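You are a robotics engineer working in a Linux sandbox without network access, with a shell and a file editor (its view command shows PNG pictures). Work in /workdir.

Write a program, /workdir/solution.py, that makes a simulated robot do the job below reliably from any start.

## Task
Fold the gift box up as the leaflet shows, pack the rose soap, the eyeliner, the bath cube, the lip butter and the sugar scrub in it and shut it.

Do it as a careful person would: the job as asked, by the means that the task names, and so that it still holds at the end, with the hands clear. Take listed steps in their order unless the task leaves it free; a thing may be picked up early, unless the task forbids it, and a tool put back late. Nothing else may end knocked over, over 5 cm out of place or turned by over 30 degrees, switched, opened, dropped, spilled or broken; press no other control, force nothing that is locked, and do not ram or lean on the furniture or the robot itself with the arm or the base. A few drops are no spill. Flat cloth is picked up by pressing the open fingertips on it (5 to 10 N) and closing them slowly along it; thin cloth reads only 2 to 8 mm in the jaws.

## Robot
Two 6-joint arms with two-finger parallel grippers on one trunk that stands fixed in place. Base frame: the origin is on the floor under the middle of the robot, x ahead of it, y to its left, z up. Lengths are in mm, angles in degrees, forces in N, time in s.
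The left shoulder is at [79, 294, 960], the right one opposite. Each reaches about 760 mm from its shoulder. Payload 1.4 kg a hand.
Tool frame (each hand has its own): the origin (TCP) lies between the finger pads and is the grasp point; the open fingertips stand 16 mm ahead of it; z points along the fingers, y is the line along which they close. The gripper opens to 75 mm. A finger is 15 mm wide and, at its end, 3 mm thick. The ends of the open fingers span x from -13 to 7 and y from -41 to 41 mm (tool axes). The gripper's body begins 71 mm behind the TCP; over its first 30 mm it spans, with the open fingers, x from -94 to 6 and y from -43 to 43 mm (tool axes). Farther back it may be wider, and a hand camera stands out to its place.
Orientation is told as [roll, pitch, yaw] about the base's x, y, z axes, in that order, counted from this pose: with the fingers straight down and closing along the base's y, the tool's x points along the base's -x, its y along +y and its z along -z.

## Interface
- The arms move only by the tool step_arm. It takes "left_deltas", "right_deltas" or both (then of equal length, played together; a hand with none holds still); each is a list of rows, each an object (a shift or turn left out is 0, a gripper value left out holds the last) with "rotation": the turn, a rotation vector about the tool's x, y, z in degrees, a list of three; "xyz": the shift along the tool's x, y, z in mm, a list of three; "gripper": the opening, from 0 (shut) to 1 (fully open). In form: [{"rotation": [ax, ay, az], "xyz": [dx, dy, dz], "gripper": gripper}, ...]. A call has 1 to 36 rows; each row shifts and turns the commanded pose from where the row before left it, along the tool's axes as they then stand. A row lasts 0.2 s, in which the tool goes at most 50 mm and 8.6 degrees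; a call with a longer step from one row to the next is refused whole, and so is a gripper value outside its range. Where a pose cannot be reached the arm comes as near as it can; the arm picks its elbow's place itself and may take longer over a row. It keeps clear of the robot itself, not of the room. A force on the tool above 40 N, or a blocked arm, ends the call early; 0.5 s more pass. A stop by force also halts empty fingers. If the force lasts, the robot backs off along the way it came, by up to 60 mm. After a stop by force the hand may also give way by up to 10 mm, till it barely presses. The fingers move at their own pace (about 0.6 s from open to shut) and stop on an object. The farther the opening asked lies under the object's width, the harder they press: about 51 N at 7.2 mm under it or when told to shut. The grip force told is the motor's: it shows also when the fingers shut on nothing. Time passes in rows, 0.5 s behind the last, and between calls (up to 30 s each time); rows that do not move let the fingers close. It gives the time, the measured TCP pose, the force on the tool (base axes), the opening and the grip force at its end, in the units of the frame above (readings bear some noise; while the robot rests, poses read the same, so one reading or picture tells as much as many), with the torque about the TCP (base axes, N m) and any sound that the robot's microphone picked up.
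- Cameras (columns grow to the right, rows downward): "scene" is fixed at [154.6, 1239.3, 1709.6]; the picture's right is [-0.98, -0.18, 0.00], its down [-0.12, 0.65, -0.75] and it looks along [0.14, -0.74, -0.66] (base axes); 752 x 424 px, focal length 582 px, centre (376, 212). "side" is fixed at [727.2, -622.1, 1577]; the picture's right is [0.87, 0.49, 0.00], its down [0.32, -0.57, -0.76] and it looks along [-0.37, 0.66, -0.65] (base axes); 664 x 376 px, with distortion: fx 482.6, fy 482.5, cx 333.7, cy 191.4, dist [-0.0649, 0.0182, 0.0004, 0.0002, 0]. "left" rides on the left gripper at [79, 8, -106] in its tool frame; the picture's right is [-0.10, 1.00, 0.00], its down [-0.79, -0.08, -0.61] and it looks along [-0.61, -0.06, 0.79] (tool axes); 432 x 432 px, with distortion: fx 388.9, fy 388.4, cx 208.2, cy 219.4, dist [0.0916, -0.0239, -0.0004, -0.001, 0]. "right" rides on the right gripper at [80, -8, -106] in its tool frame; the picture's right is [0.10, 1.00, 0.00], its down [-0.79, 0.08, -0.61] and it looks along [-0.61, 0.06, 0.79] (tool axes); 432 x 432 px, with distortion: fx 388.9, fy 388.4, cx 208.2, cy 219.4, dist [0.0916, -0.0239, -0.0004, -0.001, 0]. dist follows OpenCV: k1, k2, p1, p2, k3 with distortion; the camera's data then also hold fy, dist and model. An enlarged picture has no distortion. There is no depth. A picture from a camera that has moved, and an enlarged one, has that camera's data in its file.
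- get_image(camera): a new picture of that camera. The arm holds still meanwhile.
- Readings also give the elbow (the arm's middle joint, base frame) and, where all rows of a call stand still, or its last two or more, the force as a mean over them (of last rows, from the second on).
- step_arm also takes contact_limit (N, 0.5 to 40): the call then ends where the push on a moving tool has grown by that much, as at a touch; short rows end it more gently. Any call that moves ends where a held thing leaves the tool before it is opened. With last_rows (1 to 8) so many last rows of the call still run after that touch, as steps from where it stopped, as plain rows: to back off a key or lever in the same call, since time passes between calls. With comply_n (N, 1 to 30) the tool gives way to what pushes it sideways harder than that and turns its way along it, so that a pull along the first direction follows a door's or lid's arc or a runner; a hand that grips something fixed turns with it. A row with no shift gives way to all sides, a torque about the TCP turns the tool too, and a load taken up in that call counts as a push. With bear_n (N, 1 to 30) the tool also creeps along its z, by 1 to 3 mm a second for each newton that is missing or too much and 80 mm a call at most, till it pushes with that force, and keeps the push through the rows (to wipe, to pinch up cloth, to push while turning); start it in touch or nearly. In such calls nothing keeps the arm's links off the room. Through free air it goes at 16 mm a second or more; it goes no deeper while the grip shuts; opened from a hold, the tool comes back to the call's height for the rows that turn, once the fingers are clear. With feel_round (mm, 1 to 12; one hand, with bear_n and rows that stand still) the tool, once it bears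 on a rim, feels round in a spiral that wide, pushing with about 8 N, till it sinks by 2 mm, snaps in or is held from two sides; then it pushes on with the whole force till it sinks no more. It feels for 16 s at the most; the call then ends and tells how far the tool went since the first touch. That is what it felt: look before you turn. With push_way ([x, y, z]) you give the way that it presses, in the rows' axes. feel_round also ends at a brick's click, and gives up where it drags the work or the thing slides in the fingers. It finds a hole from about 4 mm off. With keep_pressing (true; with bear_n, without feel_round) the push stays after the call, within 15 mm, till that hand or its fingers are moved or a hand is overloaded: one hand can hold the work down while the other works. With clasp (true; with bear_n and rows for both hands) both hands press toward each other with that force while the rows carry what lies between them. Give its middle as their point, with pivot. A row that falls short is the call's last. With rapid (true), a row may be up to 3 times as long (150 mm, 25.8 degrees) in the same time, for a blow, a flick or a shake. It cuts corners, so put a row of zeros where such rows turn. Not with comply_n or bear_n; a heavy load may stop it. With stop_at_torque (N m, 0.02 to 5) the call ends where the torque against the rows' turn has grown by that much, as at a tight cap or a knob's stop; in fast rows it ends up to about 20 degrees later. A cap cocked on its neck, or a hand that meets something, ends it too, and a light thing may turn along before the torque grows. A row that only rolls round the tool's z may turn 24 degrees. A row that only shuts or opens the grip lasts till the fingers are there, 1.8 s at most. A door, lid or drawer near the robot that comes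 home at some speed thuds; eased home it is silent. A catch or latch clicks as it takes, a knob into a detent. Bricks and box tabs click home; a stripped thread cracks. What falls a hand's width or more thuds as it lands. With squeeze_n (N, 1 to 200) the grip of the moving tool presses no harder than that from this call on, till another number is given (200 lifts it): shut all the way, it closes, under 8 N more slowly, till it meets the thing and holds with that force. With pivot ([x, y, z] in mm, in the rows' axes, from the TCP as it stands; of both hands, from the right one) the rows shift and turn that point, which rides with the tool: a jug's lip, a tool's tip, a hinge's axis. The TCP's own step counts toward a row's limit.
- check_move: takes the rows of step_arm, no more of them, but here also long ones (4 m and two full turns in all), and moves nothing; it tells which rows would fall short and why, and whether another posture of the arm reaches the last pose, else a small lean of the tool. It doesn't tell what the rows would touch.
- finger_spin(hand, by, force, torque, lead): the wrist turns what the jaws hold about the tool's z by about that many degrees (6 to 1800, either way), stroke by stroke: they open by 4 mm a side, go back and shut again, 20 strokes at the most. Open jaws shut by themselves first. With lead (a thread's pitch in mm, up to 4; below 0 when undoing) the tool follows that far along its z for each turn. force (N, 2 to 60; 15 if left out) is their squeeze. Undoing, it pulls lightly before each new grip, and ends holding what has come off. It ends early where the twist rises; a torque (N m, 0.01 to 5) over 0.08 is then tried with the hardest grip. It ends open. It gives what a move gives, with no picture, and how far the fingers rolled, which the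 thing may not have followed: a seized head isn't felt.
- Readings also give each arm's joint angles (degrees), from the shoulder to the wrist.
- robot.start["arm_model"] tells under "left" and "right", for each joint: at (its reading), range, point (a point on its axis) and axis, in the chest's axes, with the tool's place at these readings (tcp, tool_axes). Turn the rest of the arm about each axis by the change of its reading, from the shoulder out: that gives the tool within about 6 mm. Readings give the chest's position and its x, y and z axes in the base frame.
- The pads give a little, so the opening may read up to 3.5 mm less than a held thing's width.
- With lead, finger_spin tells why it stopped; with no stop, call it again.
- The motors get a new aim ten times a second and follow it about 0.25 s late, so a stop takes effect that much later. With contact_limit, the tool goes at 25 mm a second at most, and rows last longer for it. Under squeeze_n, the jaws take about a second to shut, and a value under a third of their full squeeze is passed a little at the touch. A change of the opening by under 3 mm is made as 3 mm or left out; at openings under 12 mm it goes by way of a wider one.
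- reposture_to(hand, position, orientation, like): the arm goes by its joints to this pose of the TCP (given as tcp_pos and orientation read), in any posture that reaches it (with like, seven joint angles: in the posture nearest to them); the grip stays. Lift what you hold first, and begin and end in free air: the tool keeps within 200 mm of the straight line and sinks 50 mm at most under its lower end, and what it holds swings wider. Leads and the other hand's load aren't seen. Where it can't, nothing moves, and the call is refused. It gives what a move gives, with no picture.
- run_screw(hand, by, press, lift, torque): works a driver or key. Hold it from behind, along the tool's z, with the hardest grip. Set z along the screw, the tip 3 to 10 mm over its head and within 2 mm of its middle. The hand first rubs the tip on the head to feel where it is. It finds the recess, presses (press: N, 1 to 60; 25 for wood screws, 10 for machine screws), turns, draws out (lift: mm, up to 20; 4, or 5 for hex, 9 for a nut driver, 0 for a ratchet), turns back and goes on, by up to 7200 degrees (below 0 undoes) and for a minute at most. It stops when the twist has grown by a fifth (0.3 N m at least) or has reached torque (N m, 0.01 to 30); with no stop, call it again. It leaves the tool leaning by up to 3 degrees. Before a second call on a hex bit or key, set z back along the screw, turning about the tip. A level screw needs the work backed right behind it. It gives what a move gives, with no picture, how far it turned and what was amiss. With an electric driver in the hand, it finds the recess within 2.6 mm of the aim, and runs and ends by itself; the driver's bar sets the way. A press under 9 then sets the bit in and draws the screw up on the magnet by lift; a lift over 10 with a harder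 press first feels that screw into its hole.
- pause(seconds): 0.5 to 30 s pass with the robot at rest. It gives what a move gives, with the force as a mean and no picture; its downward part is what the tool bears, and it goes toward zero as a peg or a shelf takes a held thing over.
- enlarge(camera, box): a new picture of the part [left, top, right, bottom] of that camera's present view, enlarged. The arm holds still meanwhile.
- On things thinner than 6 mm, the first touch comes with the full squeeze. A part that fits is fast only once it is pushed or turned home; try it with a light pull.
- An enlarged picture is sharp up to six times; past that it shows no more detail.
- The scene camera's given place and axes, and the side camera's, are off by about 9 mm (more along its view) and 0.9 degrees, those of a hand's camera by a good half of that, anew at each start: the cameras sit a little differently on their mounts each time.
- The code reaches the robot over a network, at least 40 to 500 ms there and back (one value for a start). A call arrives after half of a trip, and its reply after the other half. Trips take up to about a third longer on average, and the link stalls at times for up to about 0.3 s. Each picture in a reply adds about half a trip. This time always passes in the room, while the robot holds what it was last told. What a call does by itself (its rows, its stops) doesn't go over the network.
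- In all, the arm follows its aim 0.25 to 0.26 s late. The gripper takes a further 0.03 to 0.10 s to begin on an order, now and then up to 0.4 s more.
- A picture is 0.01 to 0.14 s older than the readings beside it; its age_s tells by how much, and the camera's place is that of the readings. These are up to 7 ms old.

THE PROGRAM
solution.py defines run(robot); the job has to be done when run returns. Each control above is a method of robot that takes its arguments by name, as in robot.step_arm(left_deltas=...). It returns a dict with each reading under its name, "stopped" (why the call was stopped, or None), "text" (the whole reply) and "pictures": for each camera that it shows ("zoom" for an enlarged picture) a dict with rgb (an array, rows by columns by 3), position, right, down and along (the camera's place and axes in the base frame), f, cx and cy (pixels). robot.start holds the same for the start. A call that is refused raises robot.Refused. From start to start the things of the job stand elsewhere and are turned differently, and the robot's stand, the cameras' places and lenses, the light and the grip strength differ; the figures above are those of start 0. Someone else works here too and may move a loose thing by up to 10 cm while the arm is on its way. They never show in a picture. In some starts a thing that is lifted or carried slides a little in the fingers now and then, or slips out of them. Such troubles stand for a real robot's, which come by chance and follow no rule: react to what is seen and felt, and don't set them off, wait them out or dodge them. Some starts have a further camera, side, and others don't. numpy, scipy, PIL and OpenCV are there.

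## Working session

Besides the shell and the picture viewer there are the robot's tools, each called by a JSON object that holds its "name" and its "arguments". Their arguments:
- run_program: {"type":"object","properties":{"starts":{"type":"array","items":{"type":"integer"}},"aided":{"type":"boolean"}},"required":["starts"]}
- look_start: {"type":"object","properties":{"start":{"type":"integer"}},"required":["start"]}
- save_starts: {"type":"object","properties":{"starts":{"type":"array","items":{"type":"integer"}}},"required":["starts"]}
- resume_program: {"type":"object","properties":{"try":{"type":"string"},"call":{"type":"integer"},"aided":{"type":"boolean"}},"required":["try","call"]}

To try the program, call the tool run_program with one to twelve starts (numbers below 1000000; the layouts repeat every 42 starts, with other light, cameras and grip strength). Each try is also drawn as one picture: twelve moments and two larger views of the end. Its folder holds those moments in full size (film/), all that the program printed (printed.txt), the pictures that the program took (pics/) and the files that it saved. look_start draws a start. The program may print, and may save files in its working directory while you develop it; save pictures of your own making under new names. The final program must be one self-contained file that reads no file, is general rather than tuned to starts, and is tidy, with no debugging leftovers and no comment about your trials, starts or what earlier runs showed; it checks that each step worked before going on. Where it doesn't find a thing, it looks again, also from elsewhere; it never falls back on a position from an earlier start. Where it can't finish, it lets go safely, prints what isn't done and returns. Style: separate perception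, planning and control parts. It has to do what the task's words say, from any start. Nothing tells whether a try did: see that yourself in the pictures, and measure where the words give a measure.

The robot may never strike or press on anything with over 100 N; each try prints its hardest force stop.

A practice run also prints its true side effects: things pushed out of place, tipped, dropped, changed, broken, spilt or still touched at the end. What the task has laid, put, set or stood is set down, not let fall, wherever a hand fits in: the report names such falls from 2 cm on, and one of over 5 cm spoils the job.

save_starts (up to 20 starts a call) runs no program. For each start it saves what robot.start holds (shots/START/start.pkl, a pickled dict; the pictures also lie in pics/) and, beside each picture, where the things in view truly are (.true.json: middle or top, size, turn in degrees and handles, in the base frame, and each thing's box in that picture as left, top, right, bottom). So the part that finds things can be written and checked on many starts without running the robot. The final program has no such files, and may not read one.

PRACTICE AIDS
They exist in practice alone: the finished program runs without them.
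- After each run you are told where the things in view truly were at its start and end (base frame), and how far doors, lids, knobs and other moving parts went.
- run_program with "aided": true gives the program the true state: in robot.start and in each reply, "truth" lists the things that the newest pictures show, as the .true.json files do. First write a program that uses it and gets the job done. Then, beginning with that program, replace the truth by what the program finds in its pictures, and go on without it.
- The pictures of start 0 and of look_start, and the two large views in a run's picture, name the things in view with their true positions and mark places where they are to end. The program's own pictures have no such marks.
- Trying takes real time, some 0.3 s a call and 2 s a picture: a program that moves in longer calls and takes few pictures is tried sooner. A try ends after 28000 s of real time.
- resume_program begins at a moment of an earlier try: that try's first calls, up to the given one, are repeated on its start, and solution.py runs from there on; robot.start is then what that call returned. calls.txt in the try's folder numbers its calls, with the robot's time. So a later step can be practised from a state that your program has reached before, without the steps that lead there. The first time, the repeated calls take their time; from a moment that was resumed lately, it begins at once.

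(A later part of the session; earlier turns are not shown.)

View /workdir/tmp/m.png

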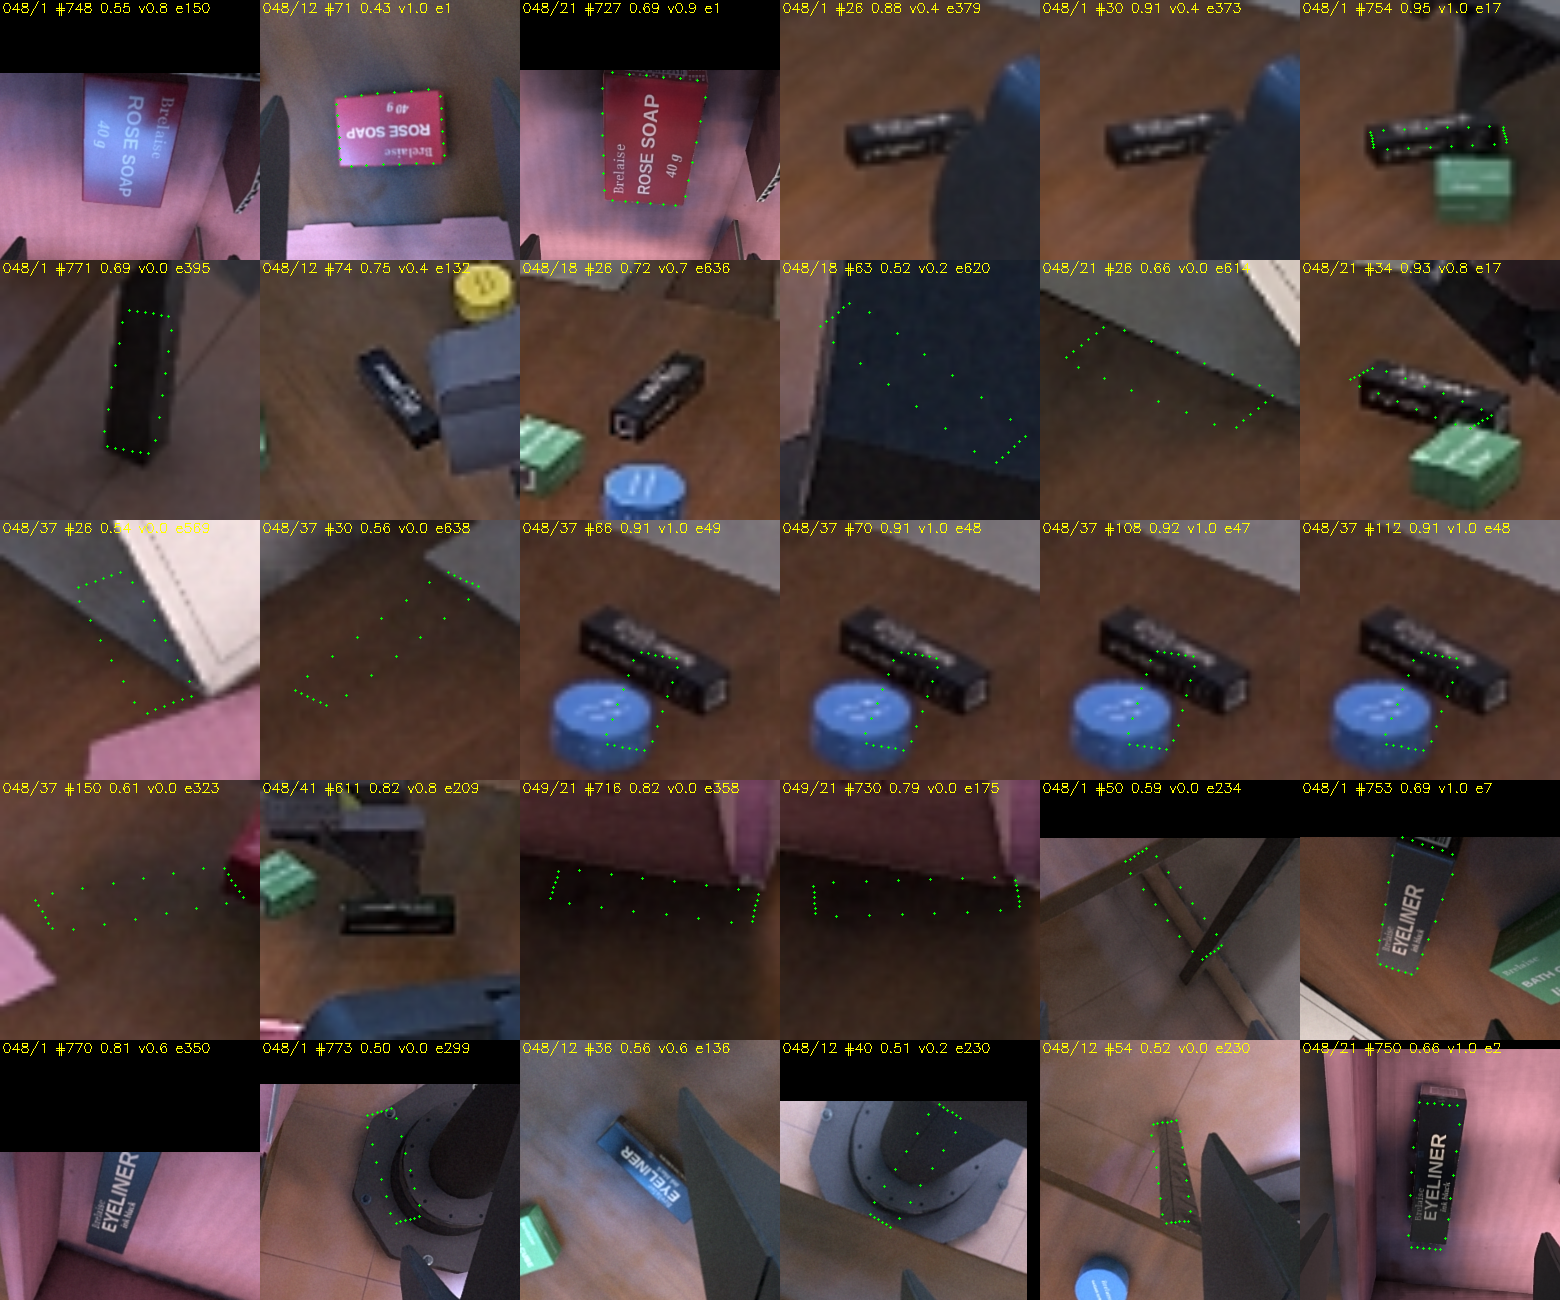

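```bash
cd /workdir && wc -l src/*.py && ls tmp | head -150 && ls dev2
```

```text
   205 src/a_geometry.py
   169 src/b_robot.py
   221 src/c_box.py
   214 src/d_views.py
   239 src/e_belief.py
    80 src/f_things.py
   168 src/g_paths.py
   211 src/h_folds.py
   173 src/i_pairs.py
   391 src/j_lid.py
   167 src/k_hands.py
   476 src/m_job.py
  2714 total
all42.sh
dev.pkl
dev0.pkl
dev1.pkl
dev10.pkl
dev11.pkl
dev12.pkl
dev13.pkl
dev14.pkl
dev15.pkl
dev16.pkl
dev17.pkl
dev18.pkl
dev19.pkl
dev2.pkl
dev20.pkl
dev21.pkl
dev22.pkl
dev23.pkl
dev24.pkl
dev25.pkl
dev26.pkl
dev27.pkl
dev28.pkl
dev29.pkl
dev3.pkl
dev30.pkl
dev31.pkl
dev32.pkl
dev33.pkl
dev34.pkl
dev35.pkl
dev36.pkl
dev37.pkl
dev38.pkl
dev39.pkl
dev4.pkl
dev40.pkl
dev41.pkl
dev5.pkl
dev6.pkl
dev7.pkl
dev8.pkl
dev9.pkl
ds.py
ds_048_start1.pkl
ds_048_start12.pkl
ds_048_start18.pkl
ds_048_start21.pkl
ds_048_start37.pkl
ds_048_start41.pkl
ds_049_start21.pkl
dv.py
e1.py
e2.py
e3.py
e4.py
e5.py
e_fit0.py
ed.py
fake.py
fits2.pkl
gr.pkl
lay0.png
lay1.png
layouts.pkl
lg.sh
lib.py
log.txt
log0.txt
log1.txt
log10.txt
log11.txt
log12.txt
log13.txt
log14.txt
log15.txt
log16.txt
log17.txt
log18.txt
log19.txt
log2.txt
log20.txt
log21.txt
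log22.txt
log23.txt
log24.txt
log25.txt
log26.txt
log27.txt
log28.txt
log29.txt
log3.txt
log30.txt
log31.txt
log32.txt
log33.txt
log34.txt
log35.txt
log36.txt
log37.txt
log38.txt
log39.txt
log4.txt
log40.txt
log41.txt
log5.txt
log6.txt
log7.txt
log8.txt
log9.txt
m.png
m2.png
mkds.py
mont.py
outl.pkl
p1.py
p2.py
p3.py
ref.pkl
rl.sh
s001_a.png
s001_roll.png
s002_b.png
s002_roll.png
s003_c.png
s003_roll.png
s004_d.png
s004_roll.png
s005_roll.png
s006_roll.png
s007_roll.png
s008_roll.png
s009_roll.png
s010_roll.png
sol_fake.py
src_ctx9
st.npy
steps.py
sum42.py
t1.py
t10.py
t11.py
t12.py
t13.py
t14.py
t15.py
t16.py
t17.py
t18.py
all.py
common.py
harness.py
mk.py
x1.py
x10.py
x2.py
x3.py
x4.py
x5.py
x6.py
x7.py
x8.py
x9.py
y1.py
```

```bash
cd /workdir && cat src/m_job.py
```

```text
# ======================================================================================
# Control: looking and moving about
# ======================================================================================

PLAIN_SIGHT = 0.7


def moves_of(plan, work):
    if not plan.moves:
        raise Trouble(f"the hands find no room to {work}")
    return plan.moves


class Worker:
    """Keeps the picture of the table up to date, and brings the hands to where they work."""

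    def __init__(self, robot):
        self.belief = Belief()
        self.hands = Hands(robot, self.belief)
        self.gifts, self.leaflet, self.table = all_gifts(), None, None
        self.calibrated, self.busy, self.random = set(), set(), np.random.default_rng(0)

    @property
    def box(self):
        return self.belief.box

    @property
    def idle(self):
        return [side for side in SIGN if side not in self.busy]

    @property
    def world(self):
        return World(self.box, self.leaflet, [gift for gift in self.gifts if gift.place is not None],
                     {side: self.belief.model(side) for side in SIGN}, {side: self.hands.posture(side) for side in SIGN},
                     dict(self.hands.jaws), {side: 0 if side in self.calibrated else 20 for side in SIGN})

    def travel(self, side, posture, opening):
        for _ in range(3):
            path = self.world.route(side, posture, max(opening, self.hands.jaws[side]))
            if path and self.hands.travel(side, path, opening):
                return
            if not path and posture is not PARKED and OTHER[side] in self.idle:
                self.park(OTHER[side])
        raise Trouble(f"the {side} arm finds no free way")

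    def park(self, side):
        self.travel(side, PARKED, self.hands.jaws[side])

    def make_way(self, side, steps):
        """Park the other arm if it is idle and near some steps of this one."""
        world, other = self.world, OTHER[side]
        spheres = world.models[other].spheres(world.postures[other], JAWS)
        if other in self.idle and (between_arms(world.spheres(side, steps), spheres) - RADII).min() < 15:
            self.park(other)

    def go(self, side, step):
        self.make_way(side, [step])
        self.travel(side, self.belief.model(side).posture(step.pose, exact=True), step.opening)

    def approach(self, move):
        self.make_way(move.side, move.key_steps())
        self.go(move.side, move.hover)
        self.busy.add(move.side)

    def begin(self, move):
        self.approach(move)
        self.hands.settle(move.side, move.hover, 2.0)
        if not self.hands.move(move.side, move.steps[0]):
            raise Trouble(f"the {move.side} hand met something")

    def work(self, ways, **options):
        if not self.hands.insist(ways, **options):
            raise Trouble(f"the {' and '.join(ways)} hand was stopped")

    def let_go(self, side, gap=0.0, way=UP * HOVER):
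        """Stop pressing, open the jaws by a gap, and draw the hand back."""
        step = self.hands.step(side)
        if gap:
            step = replace(step, opening=min(self.hands.width(side) + gap, JAWS))
        self.hands.insist({side: [step, step, step] + step.line(step.shifted(way), 4)}, squeeze_n=200)
        self.busy.discard(side)

    def release(self):
        """Let go with each hand that is at work."""
        for side in sorted(self.busy):
            holding = self.hands.width(side) > self.hands.jaws[side] + 1.5
            self.let_go(side, 25 * holding, HOVER * unit(UP - self.hands.pose(side).axes[:, 2]))

    def withdraw(self):
        for side in SIGN:
            self.park(side)

    def recover(self):
        """See how things stand after a step has gone wrong."""
        if len(self.calibrated) < len(SIGN):
            self.withdraw()
        else:
            self.belief.expect()
            self.inspect()

    def look(self, name, reach=0.0):
        """Fit the box to a new picture; gives how well it fits."""
        frame = None if name in SIGN else self.belief.camera(self.hands.samples[name]).frame(self.box.corners(), 25 + reach / 2)
        return self.belief.update(self.hands.picture(name, frame), reach)

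    def look_well(self, sides, distances, reach=0.0):
        """Look at the box from where one of some hands learns most."""
        world, best = self.world, (-np.inf, None, None)
        for side in sides:
            for posture in lookouts(world, side, self.box.corners(), distances, self.random):
                gain = self.belief.promise(self.hands.samples[side].moved({**world.postures, side: posture}))
                best = max(best, (gain - 0.02 * world.effort(side, posture), side, posture), key=lambda option: option[0])
        if best[1] is None:
            return 0.0
        self.travel(*best[1:], JAWS)
        return self.look(best[1], reach)

    def inspect(self, reach=0.0):
        """Look at the box till its place and its creases are known."""
        self.look("scene", reach)
        for attempt in range(8):
            if self.look_well(self.idle, (220, 380), reach) < GOOD_FIT:
                if attempt % 2:
                    reach = 110.0
                    self.belief.expect_place(self.box.place, 30, 10)
                    self.look("scene", reach)
            elif self.belief.doubts()[:3].max() < 2 and self.belief.doubts().max() < 3 + attempt:
                return
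        raise Trouble("the box can't be made out")

    def find_box(self):
        """Find the blank and the leaflet, and learn how the arms and cameras truly stand."""
        scene = self.hands.picture("scene")
        self.belief.mask(scene)
        self.leaflet = find_leaflet(scene, self.belief.camera(scene))[0]
        for name in ("scene", "left", "right"):
            view = scene if name == "scene" else self.hands.picture(name)
            if self.belief.find_blank(view) > 0.1 and self.belief.update(view) > GOOD_FIT:
                break
        else:
            raise Trouble("the blank can't be seen")
        for side in SIGN:
            if sum(self.look_well([side], (190, 330)) > GOOD_FIT for _ in range(5)) < 3:
                raise Trouble(f"the {side} camera can't make the blank out")
            self.calibrated.add(side)
            self.park(side)
        self.look("scene")
        later = self.hands.picture("scene")
        self.belief.mask(later)
        self.leaflet = max((find_leaflet(view, self.belief.camera(view)) for view in (scene, later)), key=lambda found: found[1])[0]


# ======================================================================================
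# Control: the gifts
# ======================================================================================

class Carrier(Worker):
    """Finds the gifts and carries them."""

    def sight(self, gift, view):
        self.belief.mask(view)
        return find_gift(view, self.belief.camera(view), gift, self.box, self.leaflet)

    def spot(self, gift, view):
        """Take a gift's place from a picture if it plainly shows there."""
        score, place, level = self.sight(gift, view)
        if score > PLAIN_SIGHT:
            gift.found(place, level)
        return score > PLAIN_SIGHT

    def look_down(self, point):
        """A picture of a point from as steeply above as a hand can take it, or None."""
        world, options = self.world, []
        for side in self.idle:
            for posture in lookouts(world, side, [point], (210, 300), self.random):
                eye = world.models[side].pose(posture).at(LENS[side])
                if world.box.crossings(eye, point + grid((0, 0, 0), (25, 25, 0), (25, 25, 1))).min() > 0:
                    options.append((unit(eye - point)[2] - 0.002 * world.effort(side, posture), side, posture))
        if not options:
            return None
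        _, side, posture = max(options, key=lambda option: option[0])
        self.travel(side, posture, JAWS)
        return self.hands.picture(side)

    def seek(self, gift):
        """Find a gift with a hand's camera: where the scene camera shows it, where it last lay, then all around."""
        score, hint, _ = self.sight(gift, self.hands.picture("scene"))
        likely = [place for place in (hint if score > 0.5 else None, gift.place) if place is not None]
        around = grid((440, -60, 0), (190, 280, 0), (127, 140, 1))
        around = around[np.argsort(np.linalg.norm(around - flat((likely or [self.box.at(0, -300)])[-1]), axis=1))]
        for place in likely + list(around):
            view = self.look_down(flat(place, TABLE_Z + 22))
            if view and self.spot(gift, view):
                return view
        raise Trouble(f"the {gift.name} can't be found")

    def find_gifts(self):
        scene, views = self.hands.picture("scene"), []
        for gift in self.gifts:
            self.spot(gift, scene)
        for gift in self.gifts:
            if not any(self.spot(gift, view) for view in views):
                views.append(self.seek(gift))
        self.table = Table(self.box, self.leaflet, self.gifts)

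    def reach_for(self, gift, goals, level):
        """Bring a hand over a gift, following it if it has been moved; gives the plan to carry it from there."""
        for _ in range(6):
            plan = plan_carry(self.world, gift, goals, level)
            if plan is None:
                raise Trouble(f"the hands find no way to carry the {gift.name}")
            grip, before = plan[0], gift.place
            self.make_way(grip.side, plan[2])
            self.go(grip.side, grip.around(JAWS).shifted(UP * 50))
            if not self.spot(gift, self.hands.picture(grip.side)):
                self.seek(gift)
            if np.abs(gift.place - before).max() < 10 and (plan := plan_carry(self.world, gift, goals, level, [(0, grip)])):
                return plan
        raise Trouble(f"the {gift.name} doesn't stay in its place")

    def carry(self, gift, goals, level):
        """Take a gift to one of some places, set it down, and see where it lies."""
        grip, place, steps = self.reach_for(gift, goals, level)
        side, hands, around = grip.side, self.hands, grip.around(9)
        self.busy.add(side)
        hands.move(side, around.shifted(UP * 24))
        hands.settle(side, around.shifted(UP * 24))
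        done = hands.move(side, around, 8) and hands.follow({side: [replace(around, opening=0)] * 2}, squeeze_n=14)
        if done and abs(hands.width(side) - grip.width) < 9 and hands.follow({side: steps[:-1]}) and hands.width(side) > 10:
            hands.touch(side, steps[-1])
            gift.place, gift.level = place, level
        self.let_go(side, 9)
        hands.follow({side: [replace(hands.step(side), opening=JAWS)] * 2})
        if not self.spot(gift, hands.picture(side)):
            self.seek(gift)

    def clear(self, boxes, spheres):
        """Set the gifts aside that lie in the way of some work."""
        for _ in range(3 * len(self.gifts)):
            gifts = in_the_way(self.gifts, boxes, spheres)
            if not gifts:
                return
            gift = min(gifts, key=lambda gift: (grips(self.world, gift) or [(np.inf,)])[0][0])
            self.carry(gift, aside_places(self.world, self.table, gift, boxes, spheres), TABLE_Z)
        raise Trouble("the gifts can't be cleared away")

    def pack(self):
        for gift in self.gifts:
            for attempt in itertools.count():
                if gift.level > TABLE_Z and np.linalg.norm(self.box.local(gift.middle)[:2] - BEDS[gift.name]) < 9 + 3 * attempt:
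                    break
                if attempt == 5:
                    raise Trouble(f"the {gift.name} doesn't come to lie in the box")
                self.carry(gift, *packing_goals(self.world, self.table, gift))


# ======================================================================================
# Control: the box
# ======================================================================================

class Folder(Carrier):
    """Folds the box and shuts it."""

    def arrange(self, planner, work):
        """Move the box, and the gifts in its way, till a planner finds good moves for some work; gives these."""
        for attempt in range(5):
            world = self.world
            place, plan = best_place(world, self.table, planner)
            if place is None or attempt > 1:
                crowded = planner(world)
                if crowded.moves and (attempt > 1 or crowded.cost < plan.cost + 8):
                    return crowded.moves
            spheres = [centres for move in moves_of(plan, work) for centres in world.spheres(move.side, move.key_steps())]
            self.clear([self.box] if place is None else slide(self.box, place), spheres)
            if place is not None:
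                self.slide(*moves_of(plan_slide(self.world, place), "slide the box"))
        raise Trouble(f"the hands find no room to {work}")

    def slide(self, move):
        side, steps = move.side, move.steps
        if steps[0].force.any():
            self.approach(move)
            rise = UP * self.hands.touch(side, steps[0].pressing(NO_FORCE))
            steps = [step.shifted(rise) for step in [steps[0].pressing(steps[0].force * UP)] * 2 + steps]
        else:
            self.begin(move)
            steps = [replace(steps[0], opening=0)] * 2 + steps[1:]
        self.work({side: steps}, squeeze_n=15)
        self.let_go(side, 26)
        self.belief.expect_place(move.boxes[-1].place, 15, 5)
        self.belief.expect()
        self.inspect()

    def hold(self, hold):
        side, step = hold.side, hold.steps[0]
        self.approach(hold)
        free = step.pressing(NO_FORCE)
        rise = UP * self.hands.touch(side, free)
        self.work({side: free.shifted(rise).line(step.shifted(rise), 4)[1:]})

    def stroke(self, flap, work):
        """Make one stroke at a flap, staying at its peak so that the crease sets, and see what it has done."""
        hands = self.hands
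        stroke, = self.arrange(lambda world: plan_stroke(world, flap), work)
        side = stroke.side
        self.approach(stroke)
        self.look(side)
        stroke = stroke.renewed(self.box)
        stroke = replace(stroke, hinge=stroke.hinge + UP * hands.touch(side, stroke.start))
        if hands.insist({side: stroke.press() + stroke.steps()}, squeeze_n=stroke.squeeze):
            hands.wait(stroke.seconds)
            hands.insist({side: stroke.release()}, squeeze_n=200)
        else:
            here = hands.step(side)
            opened = replace(here, opening=JAWS).shifted(UP * ((JAWS - here.opening) / 2 * abs(here.pose.axes[2, 1]) + 5))
            hands.insist({side: here.line(opened, 5) + opened.line(replace(stroke.hover, opening=JAWS), 6)}, squeeze_n=200)
        self.busy.discard(side)
        self.belief.expect({flap.creases[-1]: stroke.outcome})
        self.inspect()
        return stroke

    def fold(self, name, goal, least):
        """Bend a flap till it rests at its goal, or till more strokes would gain nothing."""
        flap, full_strokes = FLAPS[name], 0
        for _ in range(12):
            if flap.angle(self.box) >= (goal if full_strokes < 3 else least):
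                return
            full_strokes += self.stroke(flap, f"fold the {name} up").peak == flap.peak
        if flap.angle(self.box) < least:
            raise Trouble(f"the {name} doesn't stay up")

    def fold_sides(self):
        for name in sorted(SIDES, key=lambda name: plan_stroke(self.world, FLAPS[name]).cost):
            self.fold(name, 82, 76)

    def fold_ears(self):
        """Fold the four ears in. The inner wall's edge is eased off the table first, as there is no room for that later."""
        if max(self.box[ear] for ear in EARS[2:]) < 20:
            self.fold("inner", 14, 10)
        for ear in EARS:
            for attempt in itertools.count():
                if self.box[ear] > 72 - 4 * attempt:
                    break
                if attempt == 4:
                    raise Trouble(f"the {ear} doesn't stay in")
                self.push_ear(ear)

    def push_ear(self, ear):
        hold, push = self.arrange(lambda world: plan_ear(world, ear), f"fold the {ear} in")
        wall = PANELS[ear].parent
        self.hold(hold)
        self.begin(push)
        self.belief.expect({ear: (85, 20), wall: (self.box[wall] - 4, 3.5)})
        self.work({push.side: push.steps})
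        self.hands.wait(2)
        self.work({push.side: [step.pressing(NO_FORCE) for step in push.steps[-2:-7:-1]]})
        self.let_go(push.side)
        self.let_go(hold.side)
        self.inspect()

    def roll_front(self):
        """Fold the front wall up and roll it over the ears till its tabs sit in the floor's slots."""
        for attempt in itertools.count():
            if self.box["front"] > 82 and self.box["top"] + self.box["inner"] > 168:
                return
            if attempt == 3:
                raise Trouble("the front wall's tabs don't take")
            for name in SIDES:
                if self.box[name] < 82:
                    self.stroke(replace(FLAPS[name], peak=95), f"set the {name} upright")
            hold, roll = self.arrange(plan_roll, "roll the front wall")
            self.hold(hold)
            self.begin(roll)
            self.belief.expect({name: (angle, 3) for name, angle in zip(FRONT_WALL + SIDES, ROLL[-1][:3] + (88,) * 4)})
            locked = False
            try:
                for first, second in zip(roll.steps, roll.steps[1:]):
                    self.work({roll.side: first.line(second, 4)}, squeeze_n=30)
                self.let_go(hold.side)
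                locked = self.lock(roll.side, hold.side)
            finally:
                angles = ((90, 2), (90, 2), (90, 2)) if locked else ((55, 20), (30, 5), (68, 20))
                self.belief.expect(dict(zip(FRONT_WALL, angles)))
            self.let_go(roll.side, 30 if locked else 52)
            self.inspect()

    def lock(self, pinching, pressing):
        """Press the rolled wall's top down, easing and renewing the pinch on it, till the tabs click."""
        hands, clicks = self.hands, self.hands.clicks
        self.look(pressing)
        press, = moves_of(plan_one(self.world, ridge_presses(self.box, pressing)), "press the front wall home")
        self.approach(press)
        ridge = press.steps[0].shifted(UP * hands.touch(pressing, press.steps[0]))
        for force in (12, 22, 29, 35, 35, 37):
            if hands.clicks > clicks + 1:
                break
            hands.follow({pressing: [ridge.pressing(-force * UP)] * 4})
            if force > 20:
                hands.grip(pinching, 13, squeeze_n=200)
                hands.grip(pinching, 0)
        self.let_go(pressing)
        return hands.clicks > clicks

    def fold_lid_flaps(self):
        for name in WINGS:
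            self.fold(name, 83, 79)
        self.fold("tuck", 52, 42)

    def raise_back(self):
        """Lift the lid off the table by its tuck, then push the back wall upright."""
        for attempt in itertools.count():
            box = self.box
            if box["back"] > 37 - 2 * attempt:
                return
            if attempt == 5:
                raise Trouble("the back wall doesn't stay up")
            if swing(box) < 14:
                self.bend(*self.arrange(plan_lift, "lift the lid"), {"back": (20, 8), "lid": (4, 8), "tuck": (box["tuck"] - 3, 4)})
            else:
                self.bend(*self.arrange(plan_back, "push the back wall up"), {"back": (42, 8), "lid": (box["lid"] + 4, 10)})

    def bend(self, hold, move, outcome):
        self.hold(hold)
        self.begin(move)
        self.belief.expect(outcome)
        self.work({move.side: move.steps[:move.peak]}, squeeze_n=15)
        self.hands.wait(4)
        self.work({move.side: move.steps[move.peak:]})
        self.let_go(move.side, move.hover.opening, -60 * move.steps[-1].pose.axes[:, 2])
        self.let_go(hold.side)
        self.inspect()

    def shut(self):
        """Push the lid over and down while the other hand holds the box and guides the tuck in."""
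        for attempt in itertools.count():
            if swing(self.box) > 176:
                return
            if attempt == 3:
                raise Trouble("the lid doesn't stay shut")
            guide, push = self.arrange(plan_shut, "shut the lid")
            self.begin(guide)
            self.begin(push)
            for i in range(0, len(push.steps), 5):
                self.work({move.side: move.steps[i:i + 5] for move in (guide, push)})
            self.hands.wait(4)
            self.release()
            self.belief.expect({name: (90, 2) for name in ("back", "lid", "tuck") + WINGS})
            self.inspect()


# ======================================================================================
# Control: the job
# ======================================================================================

def run(robot):
    folder = Folder(robot)
    tasks = [("find the box", folder.find_box), ("find the gifts", folder.find_gifts), ("fold the sides up", folder.fold_sides),
             ("fold the ears in", folder.fold_ears), ("roll the front wall", folder.roll_front),
             ("fold the lid's flaps", folder.fold_lid_flaps), ("fold the back wall up", folder.raise_back),
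             ("pack the gifts", folder.pack), ("shut the lid", folder.shut), ("draw the hands back", folder.withdraw)]
    for done, (_, task) in enumerate(tasks):
        for attempt in range(4):
            try:
                if attempt:
                    folder.recover()
                task()
                break
            except (Trouble, robot.Refused) as trouble:
                reason = trouble
                folder.release()
        else:
            print(f"Not done: {', '.join(name for name, _ in tasks[done:])}. Reason: {reason}.")
            return
    print("The box is folded, packed and shut.")
```

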